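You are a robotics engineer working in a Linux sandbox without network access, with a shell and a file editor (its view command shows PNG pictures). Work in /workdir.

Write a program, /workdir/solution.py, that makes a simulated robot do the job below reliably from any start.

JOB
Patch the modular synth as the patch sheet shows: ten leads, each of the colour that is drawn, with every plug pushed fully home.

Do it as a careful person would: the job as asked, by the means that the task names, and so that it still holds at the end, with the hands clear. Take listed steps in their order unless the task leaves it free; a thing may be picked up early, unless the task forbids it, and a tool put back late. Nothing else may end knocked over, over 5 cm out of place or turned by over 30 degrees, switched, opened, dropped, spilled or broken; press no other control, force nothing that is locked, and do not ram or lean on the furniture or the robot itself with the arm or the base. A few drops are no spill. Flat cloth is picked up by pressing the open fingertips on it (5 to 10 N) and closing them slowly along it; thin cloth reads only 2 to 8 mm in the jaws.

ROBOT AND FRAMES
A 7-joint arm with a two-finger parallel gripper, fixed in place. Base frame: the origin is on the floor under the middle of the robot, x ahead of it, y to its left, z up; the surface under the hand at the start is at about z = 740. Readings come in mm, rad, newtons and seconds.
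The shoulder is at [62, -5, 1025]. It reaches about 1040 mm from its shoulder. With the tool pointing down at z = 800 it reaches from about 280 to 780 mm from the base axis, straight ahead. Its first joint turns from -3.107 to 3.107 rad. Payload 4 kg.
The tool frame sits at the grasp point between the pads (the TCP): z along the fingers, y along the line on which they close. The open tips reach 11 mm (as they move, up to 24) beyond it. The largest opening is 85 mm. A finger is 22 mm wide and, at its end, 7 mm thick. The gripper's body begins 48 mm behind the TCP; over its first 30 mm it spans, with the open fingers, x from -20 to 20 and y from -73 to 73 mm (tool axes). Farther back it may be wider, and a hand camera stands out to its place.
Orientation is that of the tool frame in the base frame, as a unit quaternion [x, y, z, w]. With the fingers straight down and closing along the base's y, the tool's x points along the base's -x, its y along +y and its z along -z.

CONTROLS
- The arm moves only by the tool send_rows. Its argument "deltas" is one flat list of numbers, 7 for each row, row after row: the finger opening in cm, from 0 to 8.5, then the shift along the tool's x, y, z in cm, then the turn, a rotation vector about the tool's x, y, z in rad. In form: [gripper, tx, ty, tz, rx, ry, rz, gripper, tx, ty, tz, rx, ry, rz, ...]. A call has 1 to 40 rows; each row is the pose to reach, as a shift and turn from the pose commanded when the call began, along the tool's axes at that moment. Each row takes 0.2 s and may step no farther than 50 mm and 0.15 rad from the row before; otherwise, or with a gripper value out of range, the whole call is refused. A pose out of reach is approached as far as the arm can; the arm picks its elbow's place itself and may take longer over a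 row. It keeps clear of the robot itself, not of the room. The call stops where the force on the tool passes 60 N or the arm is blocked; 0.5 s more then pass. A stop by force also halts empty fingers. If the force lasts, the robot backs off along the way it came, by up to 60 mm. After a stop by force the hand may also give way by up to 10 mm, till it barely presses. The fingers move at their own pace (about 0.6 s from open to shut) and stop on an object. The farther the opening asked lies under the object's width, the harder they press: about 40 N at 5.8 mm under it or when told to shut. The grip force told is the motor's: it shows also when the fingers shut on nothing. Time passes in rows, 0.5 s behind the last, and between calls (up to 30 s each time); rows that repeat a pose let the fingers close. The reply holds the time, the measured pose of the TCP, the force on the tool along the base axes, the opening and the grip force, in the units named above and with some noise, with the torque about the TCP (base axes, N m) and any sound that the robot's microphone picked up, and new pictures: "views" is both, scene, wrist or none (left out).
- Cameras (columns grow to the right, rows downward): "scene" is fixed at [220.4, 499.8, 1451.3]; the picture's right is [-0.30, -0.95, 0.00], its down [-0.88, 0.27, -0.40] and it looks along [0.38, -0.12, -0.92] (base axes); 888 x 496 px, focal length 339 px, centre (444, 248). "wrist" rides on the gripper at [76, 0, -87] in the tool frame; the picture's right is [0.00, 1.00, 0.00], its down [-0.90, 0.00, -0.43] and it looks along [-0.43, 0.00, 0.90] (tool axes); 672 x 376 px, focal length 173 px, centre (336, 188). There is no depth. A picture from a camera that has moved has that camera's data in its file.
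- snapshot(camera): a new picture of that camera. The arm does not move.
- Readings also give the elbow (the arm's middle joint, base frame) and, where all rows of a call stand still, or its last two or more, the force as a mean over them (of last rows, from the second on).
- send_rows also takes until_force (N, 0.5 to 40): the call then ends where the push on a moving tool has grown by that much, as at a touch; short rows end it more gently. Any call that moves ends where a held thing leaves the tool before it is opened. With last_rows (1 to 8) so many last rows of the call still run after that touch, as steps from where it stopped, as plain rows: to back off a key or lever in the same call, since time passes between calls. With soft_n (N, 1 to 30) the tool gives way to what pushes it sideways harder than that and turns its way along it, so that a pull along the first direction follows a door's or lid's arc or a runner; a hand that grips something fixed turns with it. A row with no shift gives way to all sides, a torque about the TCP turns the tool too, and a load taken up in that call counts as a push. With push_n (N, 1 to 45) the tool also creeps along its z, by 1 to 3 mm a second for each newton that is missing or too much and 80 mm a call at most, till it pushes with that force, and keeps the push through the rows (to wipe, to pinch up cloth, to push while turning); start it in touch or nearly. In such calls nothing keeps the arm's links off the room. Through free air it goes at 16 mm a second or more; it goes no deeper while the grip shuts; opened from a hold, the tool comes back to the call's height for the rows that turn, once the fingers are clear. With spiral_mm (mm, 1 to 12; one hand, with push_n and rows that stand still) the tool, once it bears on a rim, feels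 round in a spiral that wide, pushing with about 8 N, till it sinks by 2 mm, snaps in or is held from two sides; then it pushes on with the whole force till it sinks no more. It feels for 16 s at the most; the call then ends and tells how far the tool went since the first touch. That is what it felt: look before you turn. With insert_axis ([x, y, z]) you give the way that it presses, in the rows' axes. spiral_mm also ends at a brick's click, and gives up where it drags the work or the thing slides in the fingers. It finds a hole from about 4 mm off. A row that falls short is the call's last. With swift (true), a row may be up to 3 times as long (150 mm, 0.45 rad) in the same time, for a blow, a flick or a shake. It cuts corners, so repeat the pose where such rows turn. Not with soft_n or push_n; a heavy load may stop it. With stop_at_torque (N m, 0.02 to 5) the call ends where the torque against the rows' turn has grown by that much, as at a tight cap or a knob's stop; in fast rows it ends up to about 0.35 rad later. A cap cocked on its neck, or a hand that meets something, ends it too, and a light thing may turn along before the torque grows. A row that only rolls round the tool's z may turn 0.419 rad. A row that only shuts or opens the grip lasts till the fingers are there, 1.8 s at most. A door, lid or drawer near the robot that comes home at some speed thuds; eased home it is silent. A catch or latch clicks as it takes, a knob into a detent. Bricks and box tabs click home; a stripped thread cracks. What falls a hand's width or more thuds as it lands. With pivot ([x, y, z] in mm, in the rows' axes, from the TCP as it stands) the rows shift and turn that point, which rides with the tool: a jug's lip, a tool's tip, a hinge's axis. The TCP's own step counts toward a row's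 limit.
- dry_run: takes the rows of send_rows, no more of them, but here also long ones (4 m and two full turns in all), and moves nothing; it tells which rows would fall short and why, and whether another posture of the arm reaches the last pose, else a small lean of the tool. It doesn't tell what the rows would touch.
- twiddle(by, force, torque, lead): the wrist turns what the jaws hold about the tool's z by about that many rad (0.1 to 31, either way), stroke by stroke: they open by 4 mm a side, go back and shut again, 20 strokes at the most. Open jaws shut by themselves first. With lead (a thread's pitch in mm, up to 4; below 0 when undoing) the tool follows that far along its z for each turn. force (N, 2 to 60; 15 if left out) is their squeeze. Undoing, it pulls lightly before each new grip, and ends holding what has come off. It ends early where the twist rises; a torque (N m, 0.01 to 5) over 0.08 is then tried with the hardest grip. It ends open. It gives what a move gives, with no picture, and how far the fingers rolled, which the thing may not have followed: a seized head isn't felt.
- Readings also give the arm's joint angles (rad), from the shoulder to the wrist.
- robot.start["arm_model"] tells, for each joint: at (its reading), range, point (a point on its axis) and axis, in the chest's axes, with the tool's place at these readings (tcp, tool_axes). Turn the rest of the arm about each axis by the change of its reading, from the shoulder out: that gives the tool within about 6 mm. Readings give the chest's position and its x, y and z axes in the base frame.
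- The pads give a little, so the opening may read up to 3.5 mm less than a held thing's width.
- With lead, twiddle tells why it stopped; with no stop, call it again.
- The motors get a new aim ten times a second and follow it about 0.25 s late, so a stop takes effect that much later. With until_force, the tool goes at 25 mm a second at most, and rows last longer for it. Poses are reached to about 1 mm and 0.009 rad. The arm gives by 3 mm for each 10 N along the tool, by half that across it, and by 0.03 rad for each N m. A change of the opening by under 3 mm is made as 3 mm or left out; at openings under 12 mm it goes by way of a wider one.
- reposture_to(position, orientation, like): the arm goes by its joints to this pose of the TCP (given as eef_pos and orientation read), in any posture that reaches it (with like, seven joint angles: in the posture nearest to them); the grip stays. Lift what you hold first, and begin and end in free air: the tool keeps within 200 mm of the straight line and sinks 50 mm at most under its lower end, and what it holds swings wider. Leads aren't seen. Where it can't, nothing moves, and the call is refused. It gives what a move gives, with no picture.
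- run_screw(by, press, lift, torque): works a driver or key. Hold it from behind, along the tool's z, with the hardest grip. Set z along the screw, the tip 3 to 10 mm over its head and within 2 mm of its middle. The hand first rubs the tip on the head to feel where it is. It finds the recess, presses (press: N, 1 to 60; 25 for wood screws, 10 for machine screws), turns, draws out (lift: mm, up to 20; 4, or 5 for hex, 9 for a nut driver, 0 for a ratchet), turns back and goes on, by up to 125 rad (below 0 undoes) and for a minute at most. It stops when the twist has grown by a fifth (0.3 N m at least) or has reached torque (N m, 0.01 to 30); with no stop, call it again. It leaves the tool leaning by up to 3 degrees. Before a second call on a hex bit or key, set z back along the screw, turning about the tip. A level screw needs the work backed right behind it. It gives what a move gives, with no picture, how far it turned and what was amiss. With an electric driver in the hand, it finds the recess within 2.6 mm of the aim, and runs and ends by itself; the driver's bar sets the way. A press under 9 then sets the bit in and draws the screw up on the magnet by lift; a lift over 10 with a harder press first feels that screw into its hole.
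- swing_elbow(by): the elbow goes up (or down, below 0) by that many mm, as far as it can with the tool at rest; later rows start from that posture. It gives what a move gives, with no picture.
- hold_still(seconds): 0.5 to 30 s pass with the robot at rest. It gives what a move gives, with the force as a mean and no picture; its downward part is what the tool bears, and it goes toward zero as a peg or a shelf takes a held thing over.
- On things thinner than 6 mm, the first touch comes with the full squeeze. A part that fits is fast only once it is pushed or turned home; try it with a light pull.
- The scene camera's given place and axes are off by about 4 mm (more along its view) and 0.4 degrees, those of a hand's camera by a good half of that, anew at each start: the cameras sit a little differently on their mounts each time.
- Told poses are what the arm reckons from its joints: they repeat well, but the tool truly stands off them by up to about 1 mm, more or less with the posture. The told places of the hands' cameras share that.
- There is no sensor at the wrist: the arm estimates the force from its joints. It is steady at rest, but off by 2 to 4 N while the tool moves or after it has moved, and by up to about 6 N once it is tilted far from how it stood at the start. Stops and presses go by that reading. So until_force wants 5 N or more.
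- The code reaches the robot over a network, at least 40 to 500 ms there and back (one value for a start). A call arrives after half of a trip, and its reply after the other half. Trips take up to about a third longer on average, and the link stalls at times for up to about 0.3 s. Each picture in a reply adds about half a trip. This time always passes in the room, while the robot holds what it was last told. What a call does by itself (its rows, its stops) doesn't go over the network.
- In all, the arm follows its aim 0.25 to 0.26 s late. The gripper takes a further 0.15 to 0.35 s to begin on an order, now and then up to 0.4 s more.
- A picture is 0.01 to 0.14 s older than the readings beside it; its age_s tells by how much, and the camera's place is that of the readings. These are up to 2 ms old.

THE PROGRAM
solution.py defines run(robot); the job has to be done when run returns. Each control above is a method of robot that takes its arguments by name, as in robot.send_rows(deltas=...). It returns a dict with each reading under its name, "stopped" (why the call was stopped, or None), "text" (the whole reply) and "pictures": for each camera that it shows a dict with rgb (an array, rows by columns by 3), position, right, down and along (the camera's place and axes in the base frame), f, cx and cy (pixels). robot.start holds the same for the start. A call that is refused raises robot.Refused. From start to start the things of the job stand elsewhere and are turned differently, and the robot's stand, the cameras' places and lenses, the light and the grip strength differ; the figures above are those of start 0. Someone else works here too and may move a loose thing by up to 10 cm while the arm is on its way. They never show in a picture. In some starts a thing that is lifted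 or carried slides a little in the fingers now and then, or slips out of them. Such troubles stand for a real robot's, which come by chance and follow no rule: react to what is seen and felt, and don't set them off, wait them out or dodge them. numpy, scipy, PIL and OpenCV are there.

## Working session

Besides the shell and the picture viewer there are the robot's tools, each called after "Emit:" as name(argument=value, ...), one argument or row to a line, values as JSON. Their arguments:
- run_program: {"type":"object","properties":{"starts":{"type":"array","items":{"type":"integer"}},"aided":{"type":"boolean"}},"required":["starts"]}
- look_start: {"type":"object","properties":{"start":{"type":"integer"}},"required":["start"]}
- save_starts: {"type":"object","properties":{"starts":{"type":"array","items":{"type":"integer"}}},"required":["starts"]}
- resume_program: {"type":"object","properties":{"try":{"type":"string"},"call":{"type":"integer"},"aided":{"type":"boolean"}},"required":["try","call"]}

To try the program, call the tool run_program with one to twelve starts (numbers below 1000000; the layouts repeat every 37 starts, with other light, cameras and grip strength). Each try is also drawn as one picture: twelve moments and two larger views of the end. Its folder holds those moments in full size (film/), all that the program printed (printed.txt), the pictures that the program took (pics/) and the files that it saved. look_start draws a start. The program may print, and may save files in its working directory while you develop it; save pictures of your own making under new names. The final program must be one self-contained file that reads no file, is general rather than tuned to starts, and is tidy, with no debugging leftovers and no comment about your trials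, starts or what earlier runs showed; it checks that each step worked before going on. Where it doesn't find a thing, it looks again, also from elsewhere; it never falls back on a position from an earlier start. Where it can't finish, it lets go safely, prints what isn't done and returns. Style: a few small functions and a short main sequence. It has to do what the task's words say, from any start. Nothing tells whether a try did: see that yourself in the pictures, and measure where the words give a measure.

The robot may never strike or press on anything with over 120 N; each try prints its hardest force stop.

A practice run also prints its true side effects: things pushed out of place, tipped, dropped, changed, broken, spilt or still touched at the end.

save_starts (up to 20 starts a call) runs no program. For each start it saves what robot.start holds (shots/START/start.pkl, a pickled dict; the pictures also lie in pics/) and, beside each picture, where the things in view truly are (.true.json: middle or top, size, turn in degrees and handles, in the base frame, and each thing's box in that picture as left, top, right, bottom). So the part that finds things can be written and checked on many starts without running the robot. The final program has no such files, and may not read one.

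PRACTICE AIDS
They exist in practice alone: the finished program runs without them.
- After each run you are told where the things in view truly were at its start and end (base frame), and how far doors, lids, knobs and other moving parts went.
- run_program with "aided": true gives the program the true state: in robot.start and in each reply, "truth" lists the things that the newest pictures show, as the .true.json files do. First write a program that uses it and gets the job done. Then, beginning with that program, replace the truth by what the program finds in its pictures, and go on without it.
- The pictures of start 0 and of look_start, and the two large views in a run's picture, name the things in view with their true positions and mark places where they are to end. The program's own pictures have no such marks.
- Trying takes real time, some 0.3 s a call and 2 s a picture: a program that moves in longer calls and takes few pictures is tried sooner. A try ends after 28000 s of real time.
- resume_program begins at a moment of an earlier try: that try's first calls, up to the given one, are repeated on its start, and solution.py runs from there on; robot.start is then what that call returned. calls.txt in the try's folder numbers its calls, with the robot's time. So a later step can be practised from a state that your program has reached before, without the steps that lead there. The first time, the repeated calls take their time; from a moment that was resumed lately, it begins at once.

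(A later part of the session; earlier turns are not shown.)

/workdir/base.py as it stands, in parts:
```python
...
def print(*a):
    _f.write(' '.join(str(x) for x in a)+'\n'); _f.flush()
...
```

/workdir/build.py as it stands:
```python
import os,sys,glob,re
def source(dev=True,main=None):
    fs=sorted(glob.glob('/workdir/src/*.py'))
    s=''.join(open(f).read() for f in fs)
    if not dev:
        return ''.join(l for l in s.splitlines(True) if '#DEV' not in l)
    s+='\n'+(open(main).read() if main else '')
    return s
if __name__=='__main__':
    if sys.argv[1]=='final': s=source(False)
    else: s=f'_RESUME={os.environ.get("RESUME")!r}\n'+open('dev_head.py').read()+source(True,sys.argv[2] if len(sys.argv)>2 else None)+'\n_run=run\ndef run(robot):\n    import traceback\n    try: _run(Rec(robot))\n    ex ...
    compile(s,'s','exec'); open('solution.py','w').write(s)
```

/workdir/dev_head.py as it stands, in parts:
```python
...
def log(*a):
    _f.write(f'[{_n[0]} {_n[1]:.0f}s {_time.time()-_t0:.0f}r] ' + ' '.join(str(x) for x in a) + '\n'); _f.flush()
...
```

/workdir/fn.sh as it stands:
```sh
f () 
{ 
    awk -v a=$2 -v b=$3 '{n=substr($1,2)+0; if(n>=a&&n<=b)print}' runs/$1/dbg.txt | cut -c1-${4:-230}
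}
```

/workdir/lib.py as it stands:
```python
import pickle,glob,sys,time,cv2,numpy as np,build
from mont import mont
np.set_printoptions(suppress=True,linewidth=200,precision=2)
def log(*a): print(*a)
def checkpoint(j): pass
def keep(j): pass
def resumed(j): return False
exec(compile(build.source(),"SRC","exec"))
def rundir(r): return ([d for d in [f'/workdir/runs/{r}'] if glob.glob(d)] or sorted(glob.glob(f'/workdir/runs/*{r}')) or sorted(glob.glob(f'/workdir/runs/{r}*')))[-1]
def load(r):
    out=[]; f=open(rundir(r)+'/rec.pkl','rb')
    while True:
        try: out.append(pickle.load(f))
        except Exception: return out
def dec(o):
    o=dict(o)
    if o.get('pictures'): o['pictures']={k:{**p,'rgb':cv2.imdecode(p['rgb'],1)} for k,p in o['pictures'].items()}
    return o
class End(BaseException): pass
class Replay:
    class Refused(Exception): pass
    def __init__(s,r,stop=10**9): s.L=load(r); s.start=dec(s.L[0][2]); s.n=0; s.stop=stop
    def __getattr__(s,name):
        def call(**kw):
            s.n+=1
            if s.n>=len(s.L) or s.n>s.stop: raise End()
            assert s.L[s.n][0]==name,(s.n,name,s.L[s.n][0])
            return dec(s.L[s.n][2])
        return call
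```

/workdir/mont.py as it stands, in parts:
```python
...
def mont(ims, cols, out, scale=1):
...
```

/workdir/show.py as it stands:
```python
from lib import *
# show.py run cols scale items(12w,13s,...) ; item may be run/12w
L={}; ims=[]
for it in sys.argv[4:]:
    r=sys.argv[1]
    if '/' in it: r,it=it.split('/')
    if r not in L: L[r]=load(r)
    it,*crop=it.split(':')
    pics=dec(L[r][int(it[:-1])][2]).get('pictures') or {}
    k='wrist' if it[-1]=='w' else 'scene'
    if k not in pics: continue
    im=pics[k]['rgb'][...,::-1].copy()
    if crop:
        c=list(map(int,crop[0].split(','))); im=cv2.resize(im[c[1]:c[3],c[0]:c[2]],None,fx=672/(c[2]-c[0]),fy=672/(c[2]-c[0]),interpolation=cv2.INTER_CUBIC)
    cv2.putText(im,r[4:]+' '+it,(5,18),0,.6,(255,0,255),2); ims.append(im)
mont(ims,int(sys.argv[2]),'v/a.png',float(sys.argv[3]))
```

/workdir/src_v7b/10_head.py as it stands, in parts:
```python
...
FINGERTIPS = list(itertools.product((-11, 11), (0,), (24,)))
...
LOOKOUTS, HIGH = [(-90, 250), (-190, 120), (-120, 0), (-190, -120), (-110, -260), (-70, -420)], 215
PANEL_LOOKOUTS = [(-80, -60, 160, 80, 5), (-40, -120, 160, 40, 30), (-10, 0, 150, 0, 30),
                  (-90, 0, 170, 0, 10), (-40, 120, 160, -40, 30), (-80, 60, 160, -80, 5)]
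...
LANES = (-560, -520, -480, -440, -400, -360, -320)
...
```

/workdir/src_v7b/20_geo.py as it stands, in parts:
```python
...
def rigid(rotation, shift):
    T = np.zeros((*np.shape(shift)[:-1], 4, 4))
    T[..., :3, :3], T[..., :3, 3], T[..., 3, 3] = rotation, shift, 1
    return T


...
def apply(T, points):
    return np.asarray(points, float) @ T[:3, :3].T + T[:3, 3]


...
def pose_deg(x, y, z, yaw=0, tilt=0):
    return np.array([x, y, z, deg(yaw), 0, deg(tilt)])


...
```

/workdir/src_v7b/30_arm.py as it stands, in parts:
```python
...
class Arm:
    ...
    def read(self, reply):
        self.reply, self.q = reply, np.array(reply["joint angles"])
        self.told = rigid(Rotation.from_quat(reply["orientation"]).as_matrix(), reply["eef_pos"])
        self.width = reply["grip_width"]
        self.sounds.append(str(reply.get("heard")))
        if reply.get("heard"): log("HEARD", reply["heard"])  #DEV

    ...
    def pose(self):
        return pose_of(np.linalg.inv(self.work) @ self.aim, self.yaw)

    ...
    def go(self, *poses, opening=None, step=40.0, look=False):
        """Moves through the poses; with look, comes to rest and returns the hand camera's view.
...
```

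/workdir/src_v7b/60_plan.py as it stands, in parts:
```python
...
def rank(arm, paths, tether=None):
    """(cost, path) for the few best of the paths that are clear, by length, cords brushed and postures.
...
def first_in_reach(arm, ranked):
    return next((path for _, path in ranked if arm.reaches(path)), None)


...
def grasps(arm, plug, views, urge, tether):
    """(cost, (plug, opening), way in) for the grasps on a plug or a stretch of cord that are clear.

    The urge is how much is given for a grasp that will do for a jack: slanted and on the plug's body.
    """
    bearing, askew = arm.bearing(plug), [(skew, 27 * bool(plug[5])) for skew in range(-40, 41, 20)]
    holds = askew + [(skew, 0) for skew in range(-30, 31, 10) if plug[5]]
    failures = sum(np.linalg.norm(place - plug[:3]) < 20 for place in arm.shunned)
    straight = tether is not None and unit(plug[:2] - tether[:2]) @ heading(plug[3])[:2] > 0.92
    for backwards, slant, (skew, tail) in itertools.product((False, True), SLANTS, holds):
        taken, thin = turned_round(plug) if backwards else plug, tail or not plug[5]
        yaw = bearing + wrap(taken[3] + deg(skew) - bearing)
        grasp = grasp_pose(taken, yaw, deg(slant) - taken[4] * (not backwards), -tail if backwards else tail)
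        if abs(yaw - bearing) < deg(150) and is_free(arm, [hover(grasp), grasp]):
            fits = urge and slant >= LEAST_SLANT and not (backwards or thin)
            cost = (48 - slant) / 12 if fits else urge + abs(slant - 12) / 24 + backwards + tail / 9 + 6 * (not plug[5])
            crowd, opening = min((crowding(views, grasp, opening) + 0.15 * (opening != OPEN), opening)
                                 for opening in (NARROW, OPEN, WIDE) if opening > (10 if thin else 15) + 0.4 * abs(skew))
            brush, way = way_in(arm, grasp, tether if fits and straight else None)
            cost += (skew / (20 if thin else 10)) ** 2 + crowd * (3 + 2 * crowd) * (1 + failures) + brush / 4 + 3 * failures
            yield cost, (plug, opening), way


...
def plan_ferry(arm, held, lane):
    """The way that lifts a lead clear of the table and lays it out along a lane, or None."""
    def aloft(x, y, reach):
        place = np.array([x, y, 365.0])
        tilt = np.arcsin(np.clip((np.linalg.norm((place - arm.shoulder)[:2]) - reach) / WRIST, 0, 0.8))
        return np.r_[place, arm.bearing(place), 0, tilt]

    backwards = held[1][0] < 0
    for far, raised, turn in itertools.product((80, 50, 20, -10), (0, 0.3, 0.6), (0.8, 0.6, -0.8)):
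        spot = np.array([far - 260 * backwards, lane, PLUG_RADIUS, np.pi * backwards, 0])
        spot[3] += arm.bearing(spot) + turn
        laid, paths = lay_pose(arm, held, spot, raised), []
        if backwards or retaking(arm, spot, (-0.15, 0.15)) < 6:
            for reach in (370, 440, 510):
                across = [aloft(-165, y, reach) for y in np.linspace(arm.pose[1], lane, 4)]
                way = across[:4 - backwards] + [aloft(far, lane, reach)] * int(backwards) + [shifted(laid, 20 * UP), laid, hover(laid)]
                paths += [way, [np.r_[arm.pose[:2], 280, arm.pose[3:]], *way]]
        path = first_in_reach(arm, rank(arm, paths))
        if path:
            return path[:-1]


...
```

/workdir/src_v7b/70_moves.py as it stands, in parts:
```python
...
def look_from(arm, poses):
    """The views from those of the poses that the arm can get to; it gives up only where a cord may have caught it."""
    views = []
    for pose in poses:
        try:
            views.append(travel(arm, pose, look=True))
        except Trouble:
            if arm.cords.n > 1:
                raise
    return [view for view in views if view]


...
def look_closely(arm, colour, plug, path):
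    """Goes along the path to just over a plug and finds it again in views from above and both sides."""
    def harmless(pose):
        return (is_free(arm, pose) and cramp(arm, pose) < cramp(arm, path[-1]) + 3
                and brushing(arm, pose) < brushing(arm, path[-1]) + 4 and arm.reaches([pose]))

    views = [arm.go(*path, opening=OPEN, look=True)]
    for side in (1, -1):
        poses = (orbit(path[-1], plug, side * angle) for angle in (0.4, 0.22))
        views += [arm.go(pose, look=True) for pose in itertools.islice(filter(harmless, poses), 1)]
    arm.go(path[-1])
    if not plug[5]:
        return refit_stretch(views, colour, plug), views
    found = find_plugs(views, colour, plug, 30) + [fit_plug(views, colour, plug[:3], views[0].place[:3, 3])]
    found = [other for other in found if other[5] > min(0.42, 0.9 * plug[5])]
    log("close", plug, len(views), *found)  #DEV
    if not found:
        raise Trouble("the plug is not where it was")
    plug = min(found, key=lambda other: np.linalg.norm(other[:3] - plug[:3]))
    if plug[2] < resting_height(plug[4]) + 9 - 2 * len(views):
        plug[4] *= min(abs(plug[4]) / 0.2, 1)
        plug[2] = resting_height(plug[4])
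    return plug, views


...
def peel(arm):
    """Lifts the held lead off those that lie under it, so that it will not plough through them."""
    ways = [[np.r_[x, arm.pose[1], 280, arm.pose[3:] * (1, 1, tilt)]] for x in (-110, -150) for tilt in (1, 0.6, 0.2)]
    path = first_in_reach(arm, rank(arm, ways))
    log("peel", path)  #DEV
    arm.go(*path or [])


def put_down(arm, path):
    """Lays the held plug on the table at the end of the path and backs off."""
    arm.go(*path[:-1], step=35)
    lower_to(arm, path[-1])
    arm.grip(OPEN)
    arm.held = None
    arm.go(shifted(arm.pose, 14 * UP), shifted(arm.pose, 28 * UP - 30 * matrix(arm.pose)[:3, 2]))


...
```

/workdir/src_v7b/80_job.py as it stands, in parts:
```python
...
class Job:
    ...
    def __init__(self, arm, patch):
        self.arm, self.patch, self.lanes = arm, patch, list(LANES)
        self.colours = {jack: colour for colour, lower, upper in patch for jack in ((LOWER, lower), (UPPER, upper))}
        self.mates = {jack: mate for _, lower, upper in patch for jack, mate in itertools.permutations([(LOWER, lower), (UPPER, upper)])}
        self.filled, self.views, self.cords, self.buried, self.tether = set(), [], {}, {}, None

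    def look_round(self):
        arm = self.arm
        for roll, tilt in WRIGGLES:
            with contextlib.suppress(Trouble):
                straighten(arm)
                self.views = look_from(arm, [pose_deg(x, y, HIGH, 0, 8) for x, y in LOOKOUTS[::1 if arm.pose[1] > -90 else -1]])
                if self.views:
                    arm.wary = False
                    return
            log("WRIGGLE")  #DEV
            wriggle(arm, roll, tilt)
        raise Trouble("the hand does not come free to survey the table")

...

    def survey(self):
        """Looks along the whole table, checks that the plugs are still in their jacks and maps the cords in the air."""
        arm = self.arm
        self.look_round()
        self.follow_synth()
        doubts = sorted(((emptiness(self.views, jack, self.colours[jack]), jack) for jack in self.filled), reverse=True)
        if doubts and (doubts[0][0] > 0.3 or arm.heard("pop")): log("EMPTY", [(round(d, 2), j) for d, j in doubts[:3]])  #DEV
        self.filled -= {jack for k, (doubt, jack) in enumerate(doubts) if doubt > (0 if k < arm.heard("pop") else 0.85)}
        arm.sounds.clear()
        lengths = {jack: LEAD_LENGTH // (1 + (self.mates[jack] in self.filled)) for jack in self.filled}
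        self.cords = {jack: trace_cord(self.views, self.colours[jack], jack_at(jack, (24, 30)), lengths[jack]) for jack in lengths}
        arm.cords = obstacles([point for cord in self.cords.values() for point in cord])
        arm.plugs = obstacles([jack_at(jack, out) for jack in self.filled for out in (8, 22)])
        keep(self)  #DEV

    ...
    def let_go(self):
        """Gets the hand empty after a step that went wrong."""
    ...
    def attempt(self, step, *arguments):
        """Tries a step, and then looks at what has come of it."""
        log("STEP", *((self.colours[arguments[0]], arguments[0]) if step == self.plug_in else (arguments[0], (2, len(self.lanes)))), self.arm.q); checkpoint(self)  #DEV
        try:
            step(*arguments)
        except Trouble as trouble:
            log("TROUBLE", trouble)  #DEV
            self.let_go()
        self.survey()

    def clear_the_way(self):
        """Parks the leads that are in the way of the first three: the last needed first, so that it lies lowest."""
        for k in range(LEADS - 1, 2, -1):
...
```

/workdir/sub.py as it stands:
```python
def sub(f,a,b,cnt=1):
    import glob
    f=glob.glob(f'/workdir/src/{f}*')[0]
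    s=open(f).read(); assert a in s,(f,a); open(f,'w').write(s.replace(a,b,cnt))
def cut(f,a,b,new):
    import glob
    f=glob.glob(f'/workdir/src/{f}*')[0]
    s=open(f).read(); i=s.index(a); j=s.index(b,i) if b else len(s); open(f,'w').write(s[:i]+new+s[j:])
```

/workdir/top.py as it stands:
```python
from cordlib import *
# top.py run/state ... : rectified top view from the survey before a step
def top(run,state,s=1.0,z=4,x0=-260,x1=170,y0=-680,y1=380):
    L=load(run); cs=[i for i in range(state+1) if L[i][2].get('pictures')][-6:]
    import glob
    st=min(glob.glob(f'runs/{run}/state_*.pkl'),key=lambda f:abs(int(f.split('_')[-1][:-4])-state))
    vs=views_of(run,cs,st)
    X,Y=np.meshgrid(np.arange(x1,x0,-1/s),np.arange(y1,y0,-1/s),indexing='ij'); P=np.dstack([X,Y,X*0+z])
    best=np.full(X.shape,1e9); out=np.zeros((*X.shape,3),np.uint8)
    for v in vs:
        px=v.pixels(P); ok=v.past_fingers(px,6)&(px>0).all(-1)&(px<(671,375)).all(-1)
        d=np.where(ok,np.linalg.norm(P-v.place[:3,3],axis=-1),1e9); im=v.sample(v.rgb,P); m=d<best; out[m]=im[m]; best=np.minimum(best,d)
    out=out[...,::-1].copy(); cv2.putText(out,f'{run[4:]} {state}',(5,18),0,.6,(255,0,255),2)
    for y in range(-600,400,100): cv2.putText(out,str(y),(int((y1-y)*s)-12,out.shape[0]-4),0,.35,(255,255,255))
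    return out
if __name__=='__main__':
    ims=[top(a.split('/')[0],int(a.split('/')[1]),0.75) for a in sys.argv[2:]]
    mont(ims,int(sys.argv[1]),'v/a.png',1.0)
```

```bash
cd /workdir && cat > t63.py <<'E'
from cordlib import *
import json
def truth(n):
    out=[]
    for f in glob.glob(f'shots/{n%37}/pics/*.true.json'):
        d=json.load(open(f)); out+= d if isinstance(d,list) else d.get('things',[])
    return out
for run,c in (('024_start271',77),('024_start271',101),('024_start271',149),('024_start52',78),('024_start21',78),('024_start22',72),('024_start54',79),('024_start42',79),('024_start14',77)):
    L=load(run); n=int(run.split('start')[1]); 
    r=L[c][2]; T=rigid(Rotation.from_quat(r['orientation']).as_matrix(),r['eef_pos'])
    P=[t for t in truth(n) if 'red patch plug' in t['name']]
    pts=np.array([t['middle'] for t in P]); loc=apply(np.linalg.inv(T),pts); k=np.linalg.norm(loc-(0,0,18),axis=1).argmin()
    print(run,c,r['grip_width'],loc[k],pts[k],'tips z',apply(T,FINGERTIPS)[:,2]-740,np.array(r['joint angles']))
E
python3 t63.py; python3 show.py 024_start52 2 1 72w 024_start271/70w 024_start21/72w 024_start271/95w
```

```text
Traceback (most recent call last):
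  File "/workdir/t63.py", line 12, in <module>
    pts=np.array([t['middle'] for t in P]); loc=apply(np.linalg.inv(T),pts); k=np.linalg.norm(loc-(0,0,18),axis=1).argmin()
                  ~^^^^^^^^^^
KeyError: 'middle'
```

View /workdir/v/a.png

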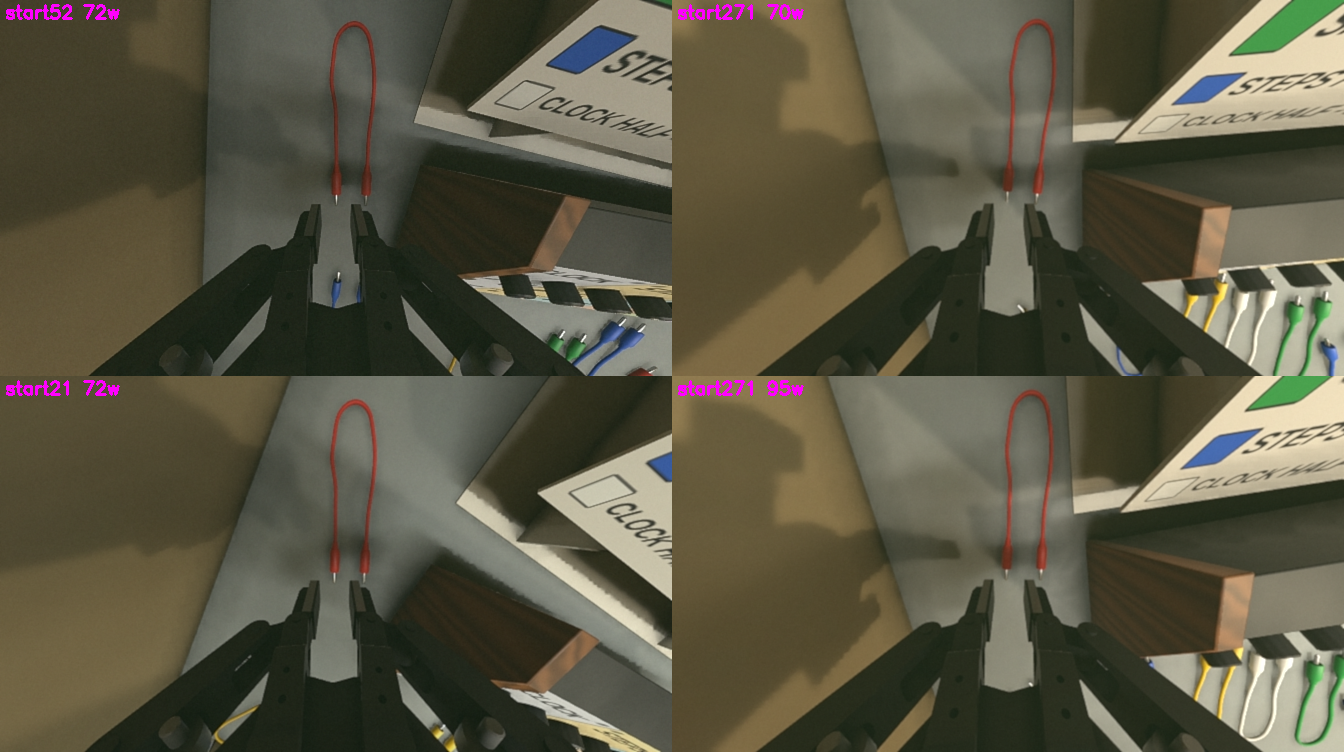

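```bash
cd /workdir && python3 -c "
import json,glob
d=json.load(open(glob.glob('shots/15/pics/*.true.json')[0])); print(str(d)[:500])"; sed -i "s/t\['middle'\]/(t.get('middle_mm') or t.get('position') or t.get('middle') or [v for v in t.values() if isinstance(v,list)][0])/" t63.py; python3 t63.py
```

```text
{'time_s': 0.0, 'things': [{'name': 'yellow patch lead', 'centre': [376.0, 148.0, 743.0], 'corners': [[316.0, 155.0, 742.0], [322.0, 126.0, 742.0], [448.0, 137.0, 745.0], [445.0, 171.0, 745.0]], 'top_z': 745.0, 'box': [348, 75, 367, 137]}, {'name': 'yellow patch plug', 'centre': [467.0, 173.0, 745.0], 'size': [11.0, 11.0, 48.0], 'yaw': 95.0, 'tilt': 90, 'foot_top_z': [740.0, 751.0], 'box': [364, 136, 368, 154]}, {'name': 'yellow patch plug', 'centre': [470.0, 139.0, 745.0], 'size': [11.0, 11.0, 
024_start271 77 22.0 [ 4.31 -0.3  26.51] [667. 260. 745.] tips z [7.15 7.66] [ 0.24  1.18 -0.46  0.82  0.44  1.23  2.21]
024_start271 101 16.0 [-30.54   2.38  17.87] [667. 260. 745.] tips z [ 7.4  16.42] [ 0.81  1.02  0.57  1.35 -0.35  0.56 -0.51]
024_start271 149 10.8 [-5.49  3.95 89.49] [667. 260. 745.] tips z [67.95 72.49] [ 0.78  0.96  0.64  1.19 -0.47  0.97 -0.43]
024_start52 78 16.0 [-27.76  -0.38  15.87] [621. 398. 745.] tips z [ 4.4  13.36] [ 0.74  0.99  0.12  1.29  0.2   0.5  -0.66]
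024_start21 78 22.1 [-29.42   0.09  21.95] [181. 719. 745.] tips z [ 6.76 11.25] [ 1.37  1.21 -0.14  0.69  0.19  1.05 -0.25]
024_start22 72 10.8 [-4.26 -0.   22.53] [340. 682. 745.] tips z [0.9  9.89] [ 1.19  1.02  0.04  1.22 -0.13  0.49  0.16]Traceback (most recent call last):
  File "/workdir/t63.py", line 10, in <module>
    r=L[c][2]; T=rigid(Rotation.from_quat(r['orientation']).as_matrix(),r['eef_pos'])
                                          ~^^^^^^^^^^^^^^^
KeyError: 'orientation'
```

```bash
cd /workdir && . ./fn.sh; f 024_start271 716 750 210 | grep -v " fit"; f 024_start271 872 940 170 | grep -E "close|grasp|stretch|TROU"; python3 - <<'E'
from cordlib import *
for r,a,b in (('024_start271',716,735),('024_start14',765,800),('024_start14',829,845)):
    L=load(r); print([i for i in range(a+1,b) if L[i][2].get('pictures')])
E
python3 top.py 2 024_start271/716 024_start14/765 024_start14/829 024_start14/943
```

```text
[716 1337s 1612r] STEP yellow (1, 3) [-0.61  0.78  0.5   1.05 -0.47  1.32  1.08]
[716 1337s 1612r] end [-205.07 -126.21    7.77]
[716 1337s 1612r] loose yellow [-209.61 -132.6     6.71   -2.02    0.37]
[721 1351s 1625r] swing 187 [ 0.8   0.95  0.93  1.98 -0.06  0.84 -1.96]
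[724 1355s 1628r] swing 127 [ 0.85  0.83  0.62  2.25  0.6   0.59 -3.06]
[727 1360s 1632r] close [-209.61 -132.6     6.71   -2.02    0.09    0.37] 3 [-209.35 -132.4     6.47   -2.03    0.02    0.58] [-209.34 -132.43    6.46   -2.03    0.03    0.58]
[728 1360s 1633r] grasp [ 0. 48.] 0 3 
[730 1363s 1637r] lowered False [-0.68  0.33  0.28] [ 0.48 -1.31  0.6 ]
[733 1372s 1651r] TROUBLE the fingers closed to 14.5 mm, not on one plug
[734 1373s 1652r] swing 87 [ 0.53  0.86  0.43  1.9   0.41  0.99 -2.49]
[748 1396s 1675r] STEP yellow (1, 3) [-0.89  0.77 -0.11  1.03 -0.04  1.25  0.83]
[748 1396s 1675r] end [-205.49 -121.97    6.87]
[748 1396s 1676r] loose yellow [-209.5  -129.6     6.42   -2.07    0.37]
[882 1669s 2227r] close [-209.37 -126.48    6.48   -2.05    0.08    0.37] 3 [-209.14 -126.09    6.13   -2.07    0.04    0.58] [-209.09 -126.07    6.12   -2.07    0.05    
[883 1669s 2229r] grasp [ 0. 48.] 0 1 
[888 1683s 2241r] TROUBLE the fingers closed to 14.5 mm, not on one plug
[912 1724s 2276r] stretch [-174.13  -64.28    7.21   -2.1    -0.06    0.  ] [-174.01  -64.08    6.15   -2.09    0.02] 0.8
[913 1724s 2277r] grasp [ 0. 24.] 7 0 
[917 1735s 2291r] regrasp [-2.87 -0.   21.54] 3.5
[720, 723, 726]
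[768, 770, 772, 785, 787, 789, 791, 793, 795, 799]
[832, 834, 837]
```

View /workdir/v/a.png

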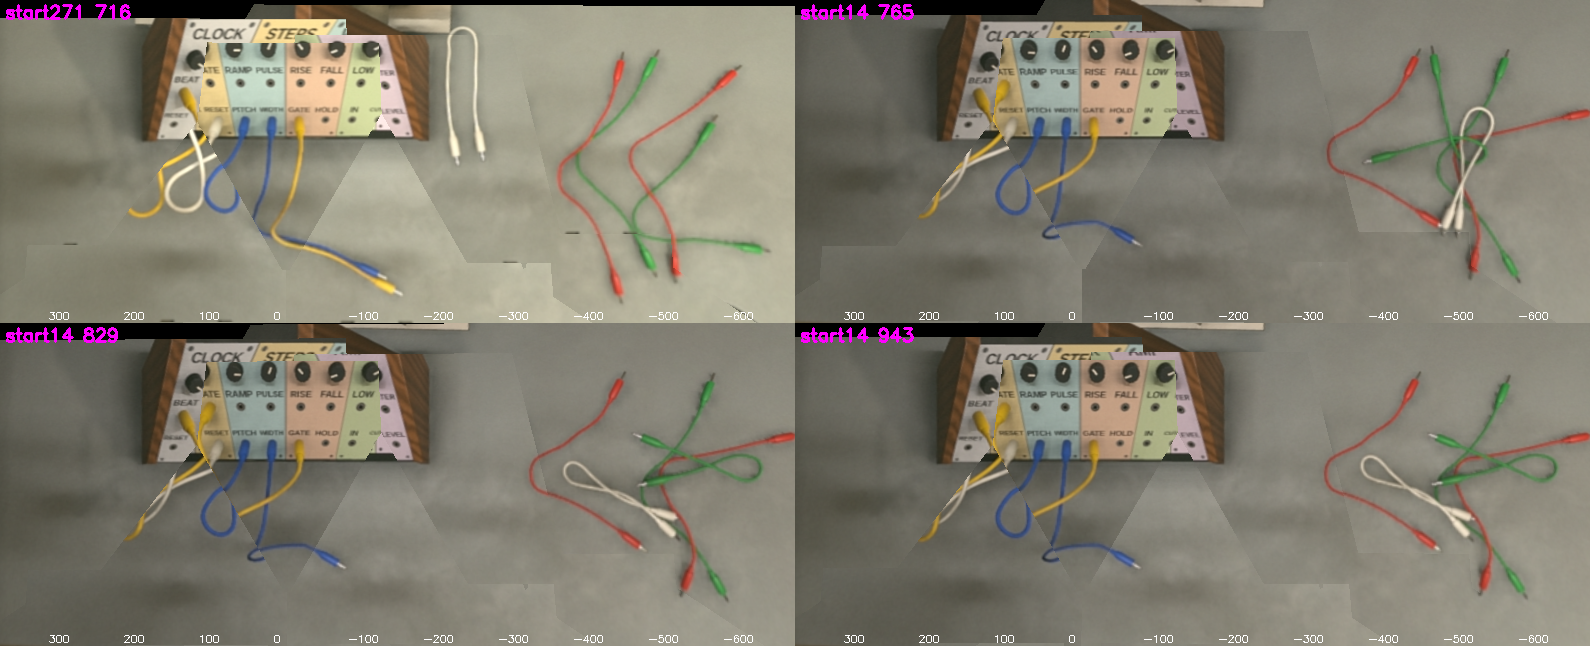

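```bash
cd /workdir && python3 top.py 2 024_start14/35 024_start14/224 024_start14/649 024_start14/690; . ./fn.sh; f 024_start14 649 690 200 | grep -E "peel|close|loose"
```

```text
[649 1257s 1562r] loose blue [  60.43 -383.69    7.54   -0.56    0.63] [-180.73 -344.37    5.79   -2.65    0.58]
[659 1277s 1579r] close [-180.73 -344.37    5.79   -2.65    0.09    0.58] 3 [-180.03 -343.43    5.67   -2.78   -0.01    0.69] [-180.03 -343.48    5.73   -2.78   -0.01    0.69]
[665 1287s 1588r] peel [array([-110.  , -323.25,  280.  ,   -2.78,    0.  ,    0.84])]
[690 1359s 1697r] loose yellow [  78.32 -402.05    7.98   -0.2     0.62] [-166.59 -472.71    5.83   -2.25    0.54]
```

View /workdir/v/a.png

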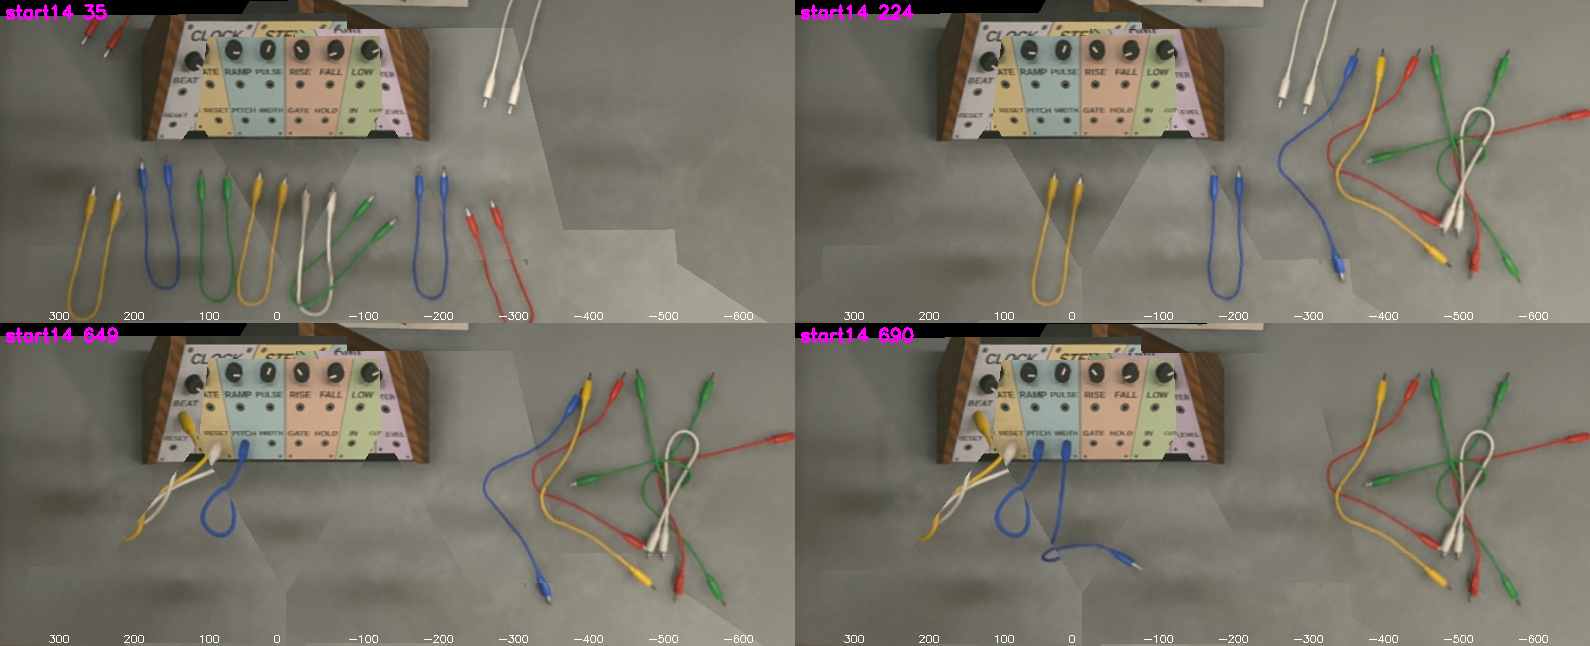

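```bash
cd /workdir && . ./fn.sh; p() { f $1 $2 $3 200 | grep -E "poke|held|push|short|close|lowered" | sed -E 's/ [0-9]+s [0-9]+r//; s/ +/ /g' | awk 'NR<=9 || NR%6==0' | cut -c1-150; echo; }; p 024_start43 1091 1172; p 024_start53 1162 1243; p 024_start53 1329 1412; p 024_start14 288 356; python3 - <<'E'
from cordlib import *
for r,a,b in (('024_start43',1091,1190),('024_start53',1162,1267),('024_start53',1329,1412),('024_start14',288,356)):
    L=load(r); print([i for i in range(a+1,b) if L[i][2].get('pictures')])
E
```

```text
[1099] close [-131.54 -149.37 8.8 4.17 0.28 0.65] 3 [-132.24 -149.59 9.6 -2.13 0.25 0.85] [-132.25 -149.58 9.63 -2.13 0.26 0.85]
[1102] lowered False [ 0.97 0.58 -0.27] [-3.14 -1.83 0.3 ]
[1105] held [10.85 -1.05 -0.06] 0.84 10.8
[1111] poke [ 0. -0.4] [ 0.43 0.45 -0.04] 2.2 True 10.8
[1113] poke [ 0. -2.1] [-0.11 -2.33 -0.1 ] 2.9 True 10.8
[1115] poke [0. 1.3] [0.61 1.14 0.14] 3.0 True 10.8
[1117] poke [-1.4 -1.2] [-1.49 -1. 0.21] 3.8 True 10.8
[1119] poke [ 1.4 -1.2] [ 1.08 -0.88 0.11] 3.1 True 10.8
[1121] poke [-1.4 0.4] [-1.41 0.91 0.26] 1.9 True 10.8
[1127] poke [ 1.4 -2.9] [ 1.68 -2.13 0.2 ] 1.7 True 10.8
[1139] poke [ 2.9 -0.4] [ 2.77 -0.83 0.38] 1.2 True 10.8
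[1151] poke [ 1.4 -4.6] [ 1.33 -4.24 0.42] 1.4 True 10.8
[1163] poke [ 2.9 -3.8] [ 2.81 -4.08 0.58] 3.9 True 10.8

[1170] close [-219.93 -186.41 9.69 -2.36 0.32 0.51] 3 [-220.43 -186.8 9.44 -2.39 0.24 0.72] [-220.47 -186.83 9.46 -2.39 0.24 0.72]
[1173] lowered False [ 0.88 0.5 -0.2 ] [ 0.84 -3.34 0.6 ]
[1176] held [-1.88 0.22 -0. ] 0.71 10.8
[1182] poke [ 0. -0.4] [-0.14 -0.9 3.18] 9.4 False 10.8
[1184] poke [ 0. -2.1] [ 0.08 -1.42 2.29] 2.8 True 10.8
[1186] poke [0. 1.3] [-0.13 1.85 -0.67] 0.0 True 10.8
[1188] poke [-1.4 -1.2] [-0.14 -1.92 2.88] -0.2 True 10.8
[1190] poke [ 1.4 -1.2] [ 0.17 -1.93 2.04] 2.4 True 10.8
[1192] poke [-1.4 0.4] [-1.64 0.16 -0.43] 0.7 True 10.8
[1198] poke [ 1.4 -2.9] [ 1.47 -4.02 -0.36] 1.3 True 10.8
[1210] poke [ 2.9 -0.4] [ 0.98 -1.42 2.81] 2.2 True 10.8
[1222] poke [ 1.4 -4.6] [ 0.99 -5.13 2.52] 1.6 True 10.8
[1234] poke [ 2.9 -3.8] [ 3.17 -3.22 2.21] 0.0 True 10.8

[1338] close [-139.67 -173.16 7.7 0.24 -0.17 0.47] 3 [-139.56 -173.11 7.49 0.24 -0.21 0.7 ] [-139.55 -173.04 7.39 0.24 -0.21 0.7 ]
[1344] lowered False [ 0.1 -0.43 0.06] [-0.54 1. 0.2 ]
[1349] held [3.59 0.68 0.07] 0.7 11.2
[1355] poke [ 0. -0.4] [0.25 0.12 0.16] 1.3 True 10.8
[1357] poke [ 0. -2.1] [ 0.13 -1.46 0.05] 0.9 True 10.8
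[1359] poke [0. 1.3] [-0.21 1.04 0.15] -1.0 True 10.8
[1361] poke [-1.4 -1.2] [-1.16 -1.28 0.16] 0.9 True 10.8
[1363] poke [ 1.4 -1.2] [ 1.37 -1.53 0.24] 3.2 True 10.8
[1365] poke [-1.4 0.4] [-0.5 -0.06 0.39] 0.9 True 10.8
[1371] poke [ 1.4 -2.9] [ 1.59 -3.29 0.51] 1.3 True 10.8
[1383] poke [ 2.9 -0.4] [ 2.71 -0.26 0.78] 2.5 True 10.8
[1395] poke [ 1.4 -4.6] [ 1.74 -5.67 1. ] 0.4 True 10.8
[1407] poke [ 2.9 -3.8] [ 2.63 -4.04 1.97] 0.6 True 10.8

[294] close [-125.34 69.46 25.62 -2.4 1.12 0.39] 2 [-126.32 68.03 25.38 -2.26 0.89 0.56]
[297] lowered False [ 0.8 -0.62 -1.78] [0.87 1.46 2.4 ]
[300] held [-2.82 -0.29 -0. ] 0.5 10.8
[306] poke [ 0. -0.4] [-0.32 0.64 0.72] 0.6 True 10.8
[308] poke [ 0. -2.1] [ 0.06 -3.12 0.78] 0.5 True 10.8
[310] poke [0. 1.3] [-0.19 1.42 0.94] 2.0 True 10.8
[312] poke [-1.4 -1.2] [-1.23 -0.18 0.74] 1.9 True 10.8
[314] poke [ 1.4 -1.2] [ 1.3 -1.98 0.79] 1.5 True 10.8
[316] poke [-1.4 0.4] [-0.81 1.16 0.62] 1.7 True 10.8
[322] poke [ 1.4 -2.9] [ 1.3 -2.82 1.03] 1.8 True 10.8
[334] poke [ 2.9 -0.4] [ 2.98 -0.89 0.98] 0.5 True 10.8
[346] poke [ 1.4 -4.6] [ 2.57 -5. 0.83] 1.8 True 10.8

[1094, 1096, 1098, 1105, 1179, 1181, 1183, 1185, 1187, 1189]
[1165, 1167, 1169, 1176, 1256, 1258, 1260, 1262, 1264, 1266]
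[1332, 1334, 1337, 1349]
[291, 293, 300]
```

```bash
cd /workdir && cat > e2.py <<'E'
from sub import *
sub('70','plug[4] *= min(abs(plug[4]) / 0.2, 1)','plug[4] *= min(abs(plug[4]) / 0.2, 1) * (len(views) > 1)')
sub('60','+ brush / 4 + 3 * failures','+ brush / 4 + failures * (2 + failures)')
sub('60','across = [aloft(-165, y, reach) for y in np.linspace(arm.pose[1], lane, 4)]','across = [aloft(x, y, reach) for x, y in zip((-130, -130, -130, -165), np.linspace(arm.pose[1], lane, 4))]')
sub('10','''PANEL_LOOKOUTS = ''','''SPARE_LOOKOUTS = [(-110, 185), (-130, 60), (-130, -60), (-110, -190), (-100, -340)]
PANEL_LOOKOUTS = ''')
sub('80','''    def look_round(self):
        arm = self.arm
''','''    def look_round(self, places):
        arm = self.arm
''')
sub('80','''                self.views = look_from(arm, [pose_deg(x, y, HIGH, 0, 8) for x, y in LOOKOUTS[::1 if arm.pose[1] > -90 else -1]])
''','''                route = sorted(places, key=lambda place: place[1], reverse=bool(arm.pose[1] > -90))
                self.views = look_from(arm, [pose_deg(x, y, HIGH, 0, 8) for x, y in route])
''')
sub('80','''    def survey(self):''','''    def survey(self, spare=()):''')
sub('80','''        self.look_round()
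''','''        self.look_round([*LOOKOUTS, *spare])
''')
sub('80','''        """Tries a step, and then looks at what has come of it."""''','''        """Tries a step, and then looks at what has come of it: after a setback, also from fresh places."""''')
sub('80','''            self.let_go()
        self.survey()
''','''            self.let_go()
            self.survey(SPARE_LOOKOUTS + self.dice.uniform(-45, 45, np.shape(SPARE_LOOKOUTS)))
        else:
            self.survey()
''')
sub('80','''        self.arm, self.patch, self.lanes = arm, patch, list(LANES)''','''        self.arm, self.patch, self.lanes, self.dice = arm, patch, list(LANES), np.random.default_rng(0)''')
sub('80','''        except Trouble as trouble:
            log("TROUBLE", trouble)  #DEV
            self.let_go()
            self.survey(SP''','''        except Trouble:
            log("TROUBLE", __import__("sys").exc_info()[1])  #DEV
            self.let_go()
            self.survey(SP''')
E
python3 e2.py; python3 build.py dev; . ./fn.sh; f 024_start43 73 100 200 | grep -v " fit"; f 024_start43 1293 1326 200 | grep -v " fit"; f 024_start14 1430 1475 200 | grep -v " fit"
```

```text
[73 129s 146r] loose red [-52.61 270.72   6.76  -3.14   0.75] [-53.1  236.83   6.83  -3.14   0.75] [-118.68 -294.76    6.57    0.09    0.64] [-121.63 -261.02    6.48    0.09    0.63]
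[73 129s 146r] STEP red (2, 6) [ 1.24  0.77 -0.02  1.01  0.08  1.24 -0.51]
[73 129s 147r] loose red [-52.61 270.72   6.76  -3.14   0.75] [-53.1  236.83   6.83  -3.14   0.75] [-118.68 -294.76    6.57    0.09    0.64] [-121.63 -261.02    6.48    0.09    0.63]
[78 139s 156r] close [-52.61 270.72   6.76  -3.14  -0.03   0.75] 2 [-52.88 271.07   5.5    3.13  -0.     0.76] [-52.96 271.11   5.51   3.13   0.     0.76]
[79 139s 157r] grasp [180.  12.] 0 0 
[81 143s 158r] lowered False [ 0.03 -0.81  0.51] [-0.61 -1.21  1.  ]
[84 146s 161r] lane -520
[89 162s 179r] lowered False [ 1.95 -0.18 -0.2 ] [-1.41 -0.17  0.3 ]
[93 168s 188r] HEARD thud
[1293 2986s 4238r] STEP green (0, 11) [ 0.12  1.03 -0.14  0.5   0.04  1.5   0.58]
[1293 2986s 4239r] loose green [ 107.67 -573.8     5.69    0.15    0.72] [-173.07 -561.13    8.16    2.9     0.54]
[1301 3001s 4247r] close [-173.07 -561.13    8.16    2.9     0.18    0.54] 3 [-173.84 -560.8     7.82    2.9     0.2     0.73] [-173.89 -560.76    7.82    2.9     0.21    0.73]
[1303 3001s 4249r] grasp [-180.     23.25] 0 0 
[1305 3006s 4250r] lowered False [-1.23  0.45  0.01] [-1.6  -1.09  1.5 ]
[1307 3011s 4254r] peel None
[1308 3012s 4254r] regrasp [ 0.73  0.   19.31] 10.8
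[1312 3022s 4267r] lowered False [-0.92  0.15  0.57] [-3.34  0.57  3.  ]
[1316 3028s 4272r] HEARD thud
[1326 3041s 4281r] STEP green (0, 11) [ 1.16  0.78 -0.2   1.    0.22  1.25 -0.59]
[1326 3041s 4281r] loose green [  65.02 -549.63    5.99    0.02    0.67] [-105.06 -426.67    8.24    2.04    0.51]
[1430 3184s 4300r] STEP blue (1, 9) [ 0.3   0.53 -0.53  1.55  0.4   1.05 -0.91]
[1430 3184s 4300r] end [  14.55 -107.32   97.19]
[1430 3184s 4301r] loose blue
[1437 3200s 4310r] stretch [-80.46 -81.69 118.61  -0.44   0.04   0.  ] [-77.01 -83.   119.06  -0.4   -0.09] 0.76
[1438 3200s 4310r] grasp [0. 0.] 0 0 
[1440 3205s 4312r] lowered False [-0.45  0.11 -0.28] [-0.48  2.72  0.5 ]
[1442 3210s 4321r] regrasp [ 0.43 -0.   11.87] 1.6
[1444 3222s 4351r] swing 127 [-0.64  0.82 -0.66  1.76  0.65  0.8   0.88]
[1446 3225s 4358r] recentre [2.   3.76 0.8 ]
[1447 3227s 4364r] lowered False [2.13 2.87 1.6 ] [ 4.85 14.5   6.1 ]
[1449 3231s 4374r] short stopped in row 2: the force on the tool changed by [ -66.57 -135.94   38.33    1.31   -0.01    0.01] [ -70.15 -141.54   82.53    1.31    0.      0.  ] [4.88 8.39 2.6 ]
[1449 3231s 4374r] TROUBLE the hand was held up on its way
[1450 3232s 4376r] swing 70 [-0.45  0.76 -0.35  1.76  0.38  0.68  1.25]
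[1453 3236s 4386r] short stopped in row 1: the force on the tool changed by [ -63.75 -142.37   48.23    1.25   -0.01    0.03] [ -70.   -420.    215.      0.      0.      0.14] [2.31 9.21 2.6 ]
[1453 3236s 4386r] WRIGGLE
[1454 3240s 4396r] short stopped in row 3: the force on the tool changed by [ -64.38 -136.23  123.83    1.25   -0.01    0.03] [ -64.63 -143.84  138.21    1.25   -0.01    0.03] [ 1.62  7.23 -2.4 ]
[1456 3242s 4402r] short stopped in row 1: the force on the tool changed by [ -62.38 -138.43  124.83    1.2    -0.01    0.05] [ -70.   -420.    215.      0.      0.      0.14] [ 2.51  6.9  -3.1 ]
[1456 3242s 4402r] WRIGGLE
[1457 3245s 4409r] recentre [-0.7 -3.8  1.3]
[1458 3250s 4418r] recentre [ 1.17  3.28 -0.65]
[1458 3250s 4418r] swing 94 [0.77 0.36 0.88 2.17 0.25 0.32 0.33]
[1461 3254s 4428r] short stopped in row 2: the force on the tool changed by [ -80.44 -130.51  186.13    0.41   -0.49    0.19] [ -70.   -420.    215.      0.      0.      0.14] [ 1.73  9.53 -5.1 ]
[1461 3254s 4428r] WRIGGLE
[1465 3273s 4442r] recentre [-0.61 -2.97  2.43]
[1475 3312s 4460r] recentre [ 0.18  0.09 -4.27]
[1475 3312s 4464r] STEP blue (1, 9) [ 0.69  0.47  0.07  1.56  0.06  1.   -0.61]
[1475 3312s 4464r] end [ -72.59 -109.5     0.18]
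[1475 3312s 4465r] loose blue [ -72.22 -107.65   10.3    -1.55    0.56]
```

```bash
cd /workdir && grep -h "peel" runs/024_*/dbg.txt | wc -l; grep -B6 "peel None" runs/024_*/dbg.txt | grep -E "close" | cut -c1-110; python3 - <<'E'
from top import *
import re
ims=[]
for d in sorted(glob.glob('runs/024_*')):
    run=d.split('/')[1]; t=open(d+'/dbg.txt').read()
    for k in ('red \(0, 8\)',):
        m=re.search(r'\[(\d+) .*STEP '+k,t)
        if m: ims.append(top(run,int(m[1]),0.48,y0=-660,y1=120,x1=150))
mont(ims,4,'v/a.png',1.0)
E
```

```text
96
runs/024_start22/dbg.txt-[903 2103s 2910r] close [-209.3  -560.23    7.33    3.4     0.24    0.68] 2 [-208.93 
runs/024_start22/dbg.txt-[932 2182s 2982r] close [-188.57 -463.29    7.28   -2.22    0.24    0.7 ] 2 [-188.58 
runs/024_start43/dbg.txt-[1301 3001s 4247r] close [-173.07 -561.13    8.16    2.9     0.18    0.54] 3 [-173.84<stdin>:6: SyntaxWarning: invalid escape sequence '\('
```

View /workdir/v/a.png

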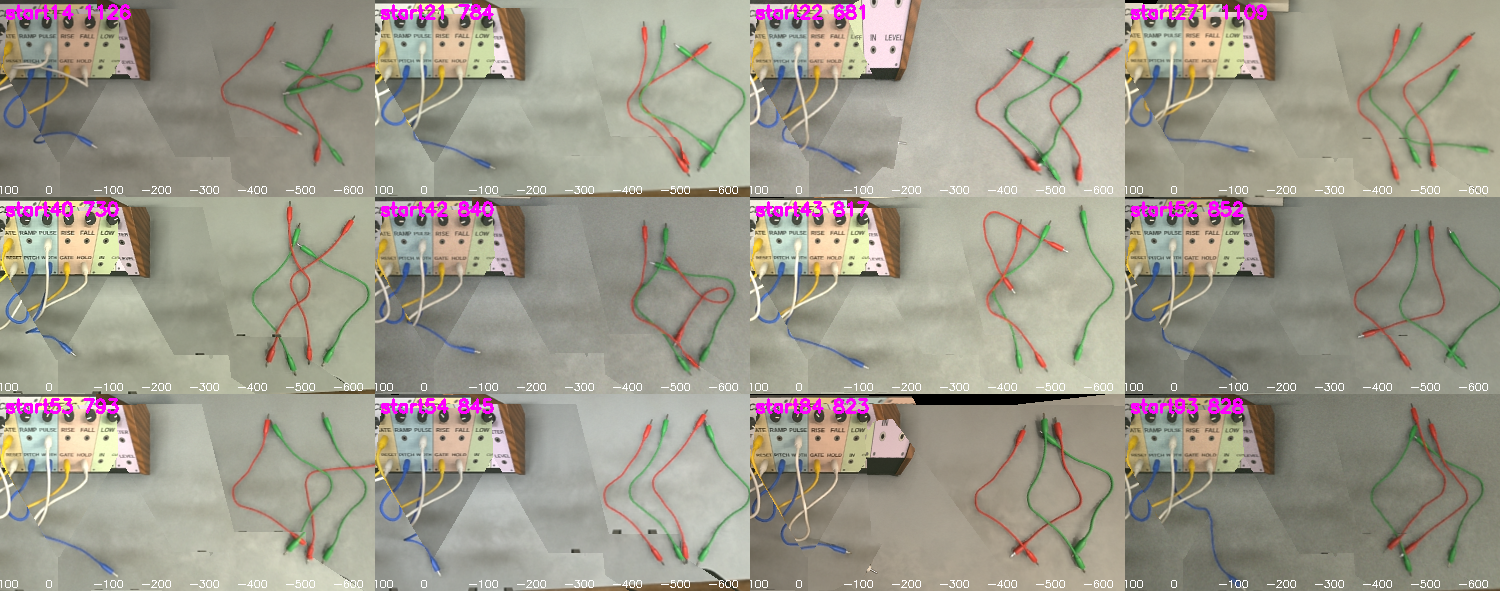

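```bash
cd /workdir && cat > t64.py <<'E'
from cordlib import *
import re
rows=[]
for d in sorted(glob.glob('runs/02[124]_*')):
    t=open(d+'/dbg.txt').read()
    a=re.search(r'\[(\d+) .*STEP yellow \(0, 6\)',t); b=re.findall(r'\[(\d+) .*STEP blue \(1, 9\)',t); n5=len(re.findall(r'STEP blue \(0, 5\)',t))
    if not(a and b): continue
    ends=[]
    for c in (a[1],b[0]):
        cords=pickle.load(open(f'{d}/cords_{c}.pkl','rb'))[0]; C=cords.get((0,5))
        ends.append(C)
    if ends[0] is None or ends[1] is None: continue
    C=ends[0]
    rows.append((round(np.linalg.norm(C[-1]-C[0])),d[5:],n5,C[-1].round(),ends[1][-1].round(),len(b)))
for r in sorted(rows,key=lambda r:r[0]): print(*r)
E
python3 t64.py
```

```text
16 021_start19 1 [-5. 14. 57.] [ -23. -195.    5.] 1
125 022_start56 2 [-123.  -39.   29.] [-133. -115.    3.] 5
164 024_start14 1 [-147.  -60.    2.] [-142.  -58.   12.] 5
190 021_start14 2 [-168.  -85.    9.] [-159.  -69.   10.] 1
205 024_start54 2 [-209.   -6.    2.] [-207.   -4.    6.] 1
208 021_start20 2 [-163. -120.    8.] [-164. -118.    6.] 1
211 021_start15 1 [-166. -122.    7.] [-164. -116.    7.] 1
215 024_start22 1 [-196.  -86.    5.] [-197.  -85.    7.] 1
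217 024_start40 1 [-211.  -65.   10.] [  7. 105. 106.] 8
219 022_start42 1 [-225.  -23.   11.] [-169.   -4.    6.] 2
219 022_start57 1 [-188. -110.   12.] [-190. -105.    7.] 1
220 022_start37 1 [-193. -103.    9.] [-175.  -83.    8.] 1
221 021_start11 1 [-189. -109.    7.] [-198. -101.    9.] 1
221 024_start271 1 [-188. -110.    6.] [-158. -123.   12.] 1
222 024_start21 1 [-192. -108.    9.] [-191. -106.    6.] 1
223 021_start18 1 [-205.  -87.    6.] [-197.  -76.    5.] 1
224 021_start10 2 [-189. -115.    8.] [-151.  -24.    6.] 2
226 024_start43 1 [-198. -107.    7.] [-193. -104.   10.] 1
227 022_start22 1 [-187. -121.    7.] [15. 30. 18.] 16
228 022_start24 1 [-186. -129.   15.] [-123. -111.    0.] 1
229 021_start13 1 [-210.  -91.    6.] [-208.  -89.    7.] 1
233 024_start84 2 [-207. -103.    6.] [-170.  -67.   15.] 1
235 021_start5 1 [-213.  -98.    5.] [-120.  -39.    5.] 6
236 024_start52 2 [-216.  -97.    7.] [-214.  -90.    7.] 1
239 024_start53 1 [-214. -107.   11.] [-212. -102.    6.] 1
240 022_start54 1 [-201. -127.    9.] [-205. -128.    5.] 1
244 022_start47 1 [-212. -122.   15.] [-208.  -92.    6.] 1
256 021_start9 1 [-172. -179.    6.] [-216.  -80.    8.] 1
257 024_start42 2 [-211. -140.    2.] [-164.  -57.    8.] 1
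260 024_start93 1 [-237. -108.    6.] [-234. -104.   10.] 1
272 021_start17 1 [-164. -208.   17.] [-187. -141.   10.] 1
280 022_start38 1 [-195. -194.   14.] [-209. -146.    7.] 1
286 021_start16 1 [-292.  -23.    0.] [-294.  -18.    1.] 2
```

```bash
cd /workdir && python3 - <<'E'
from sub import *
cut('70','    ways = [[np.r_[x, arm.pose[1], 280','def put_down','''    for x, y in ((-110, 0), (-150, 0), (-170, 80)):
        path = first_in_reach(arm, rank(arm, [[np.r_[x, arm.pose[1] + y, 280, arm.pose[3:] * (1, 1, tilt)]] for tilt in (1, 0.6, 0.2)]))
        log("peel", path)  #DEV
        if path:
            return arm.go(*path)


''')
E
python3 build.py dev; cp -r src src_v8
```

```text
(no output)
```

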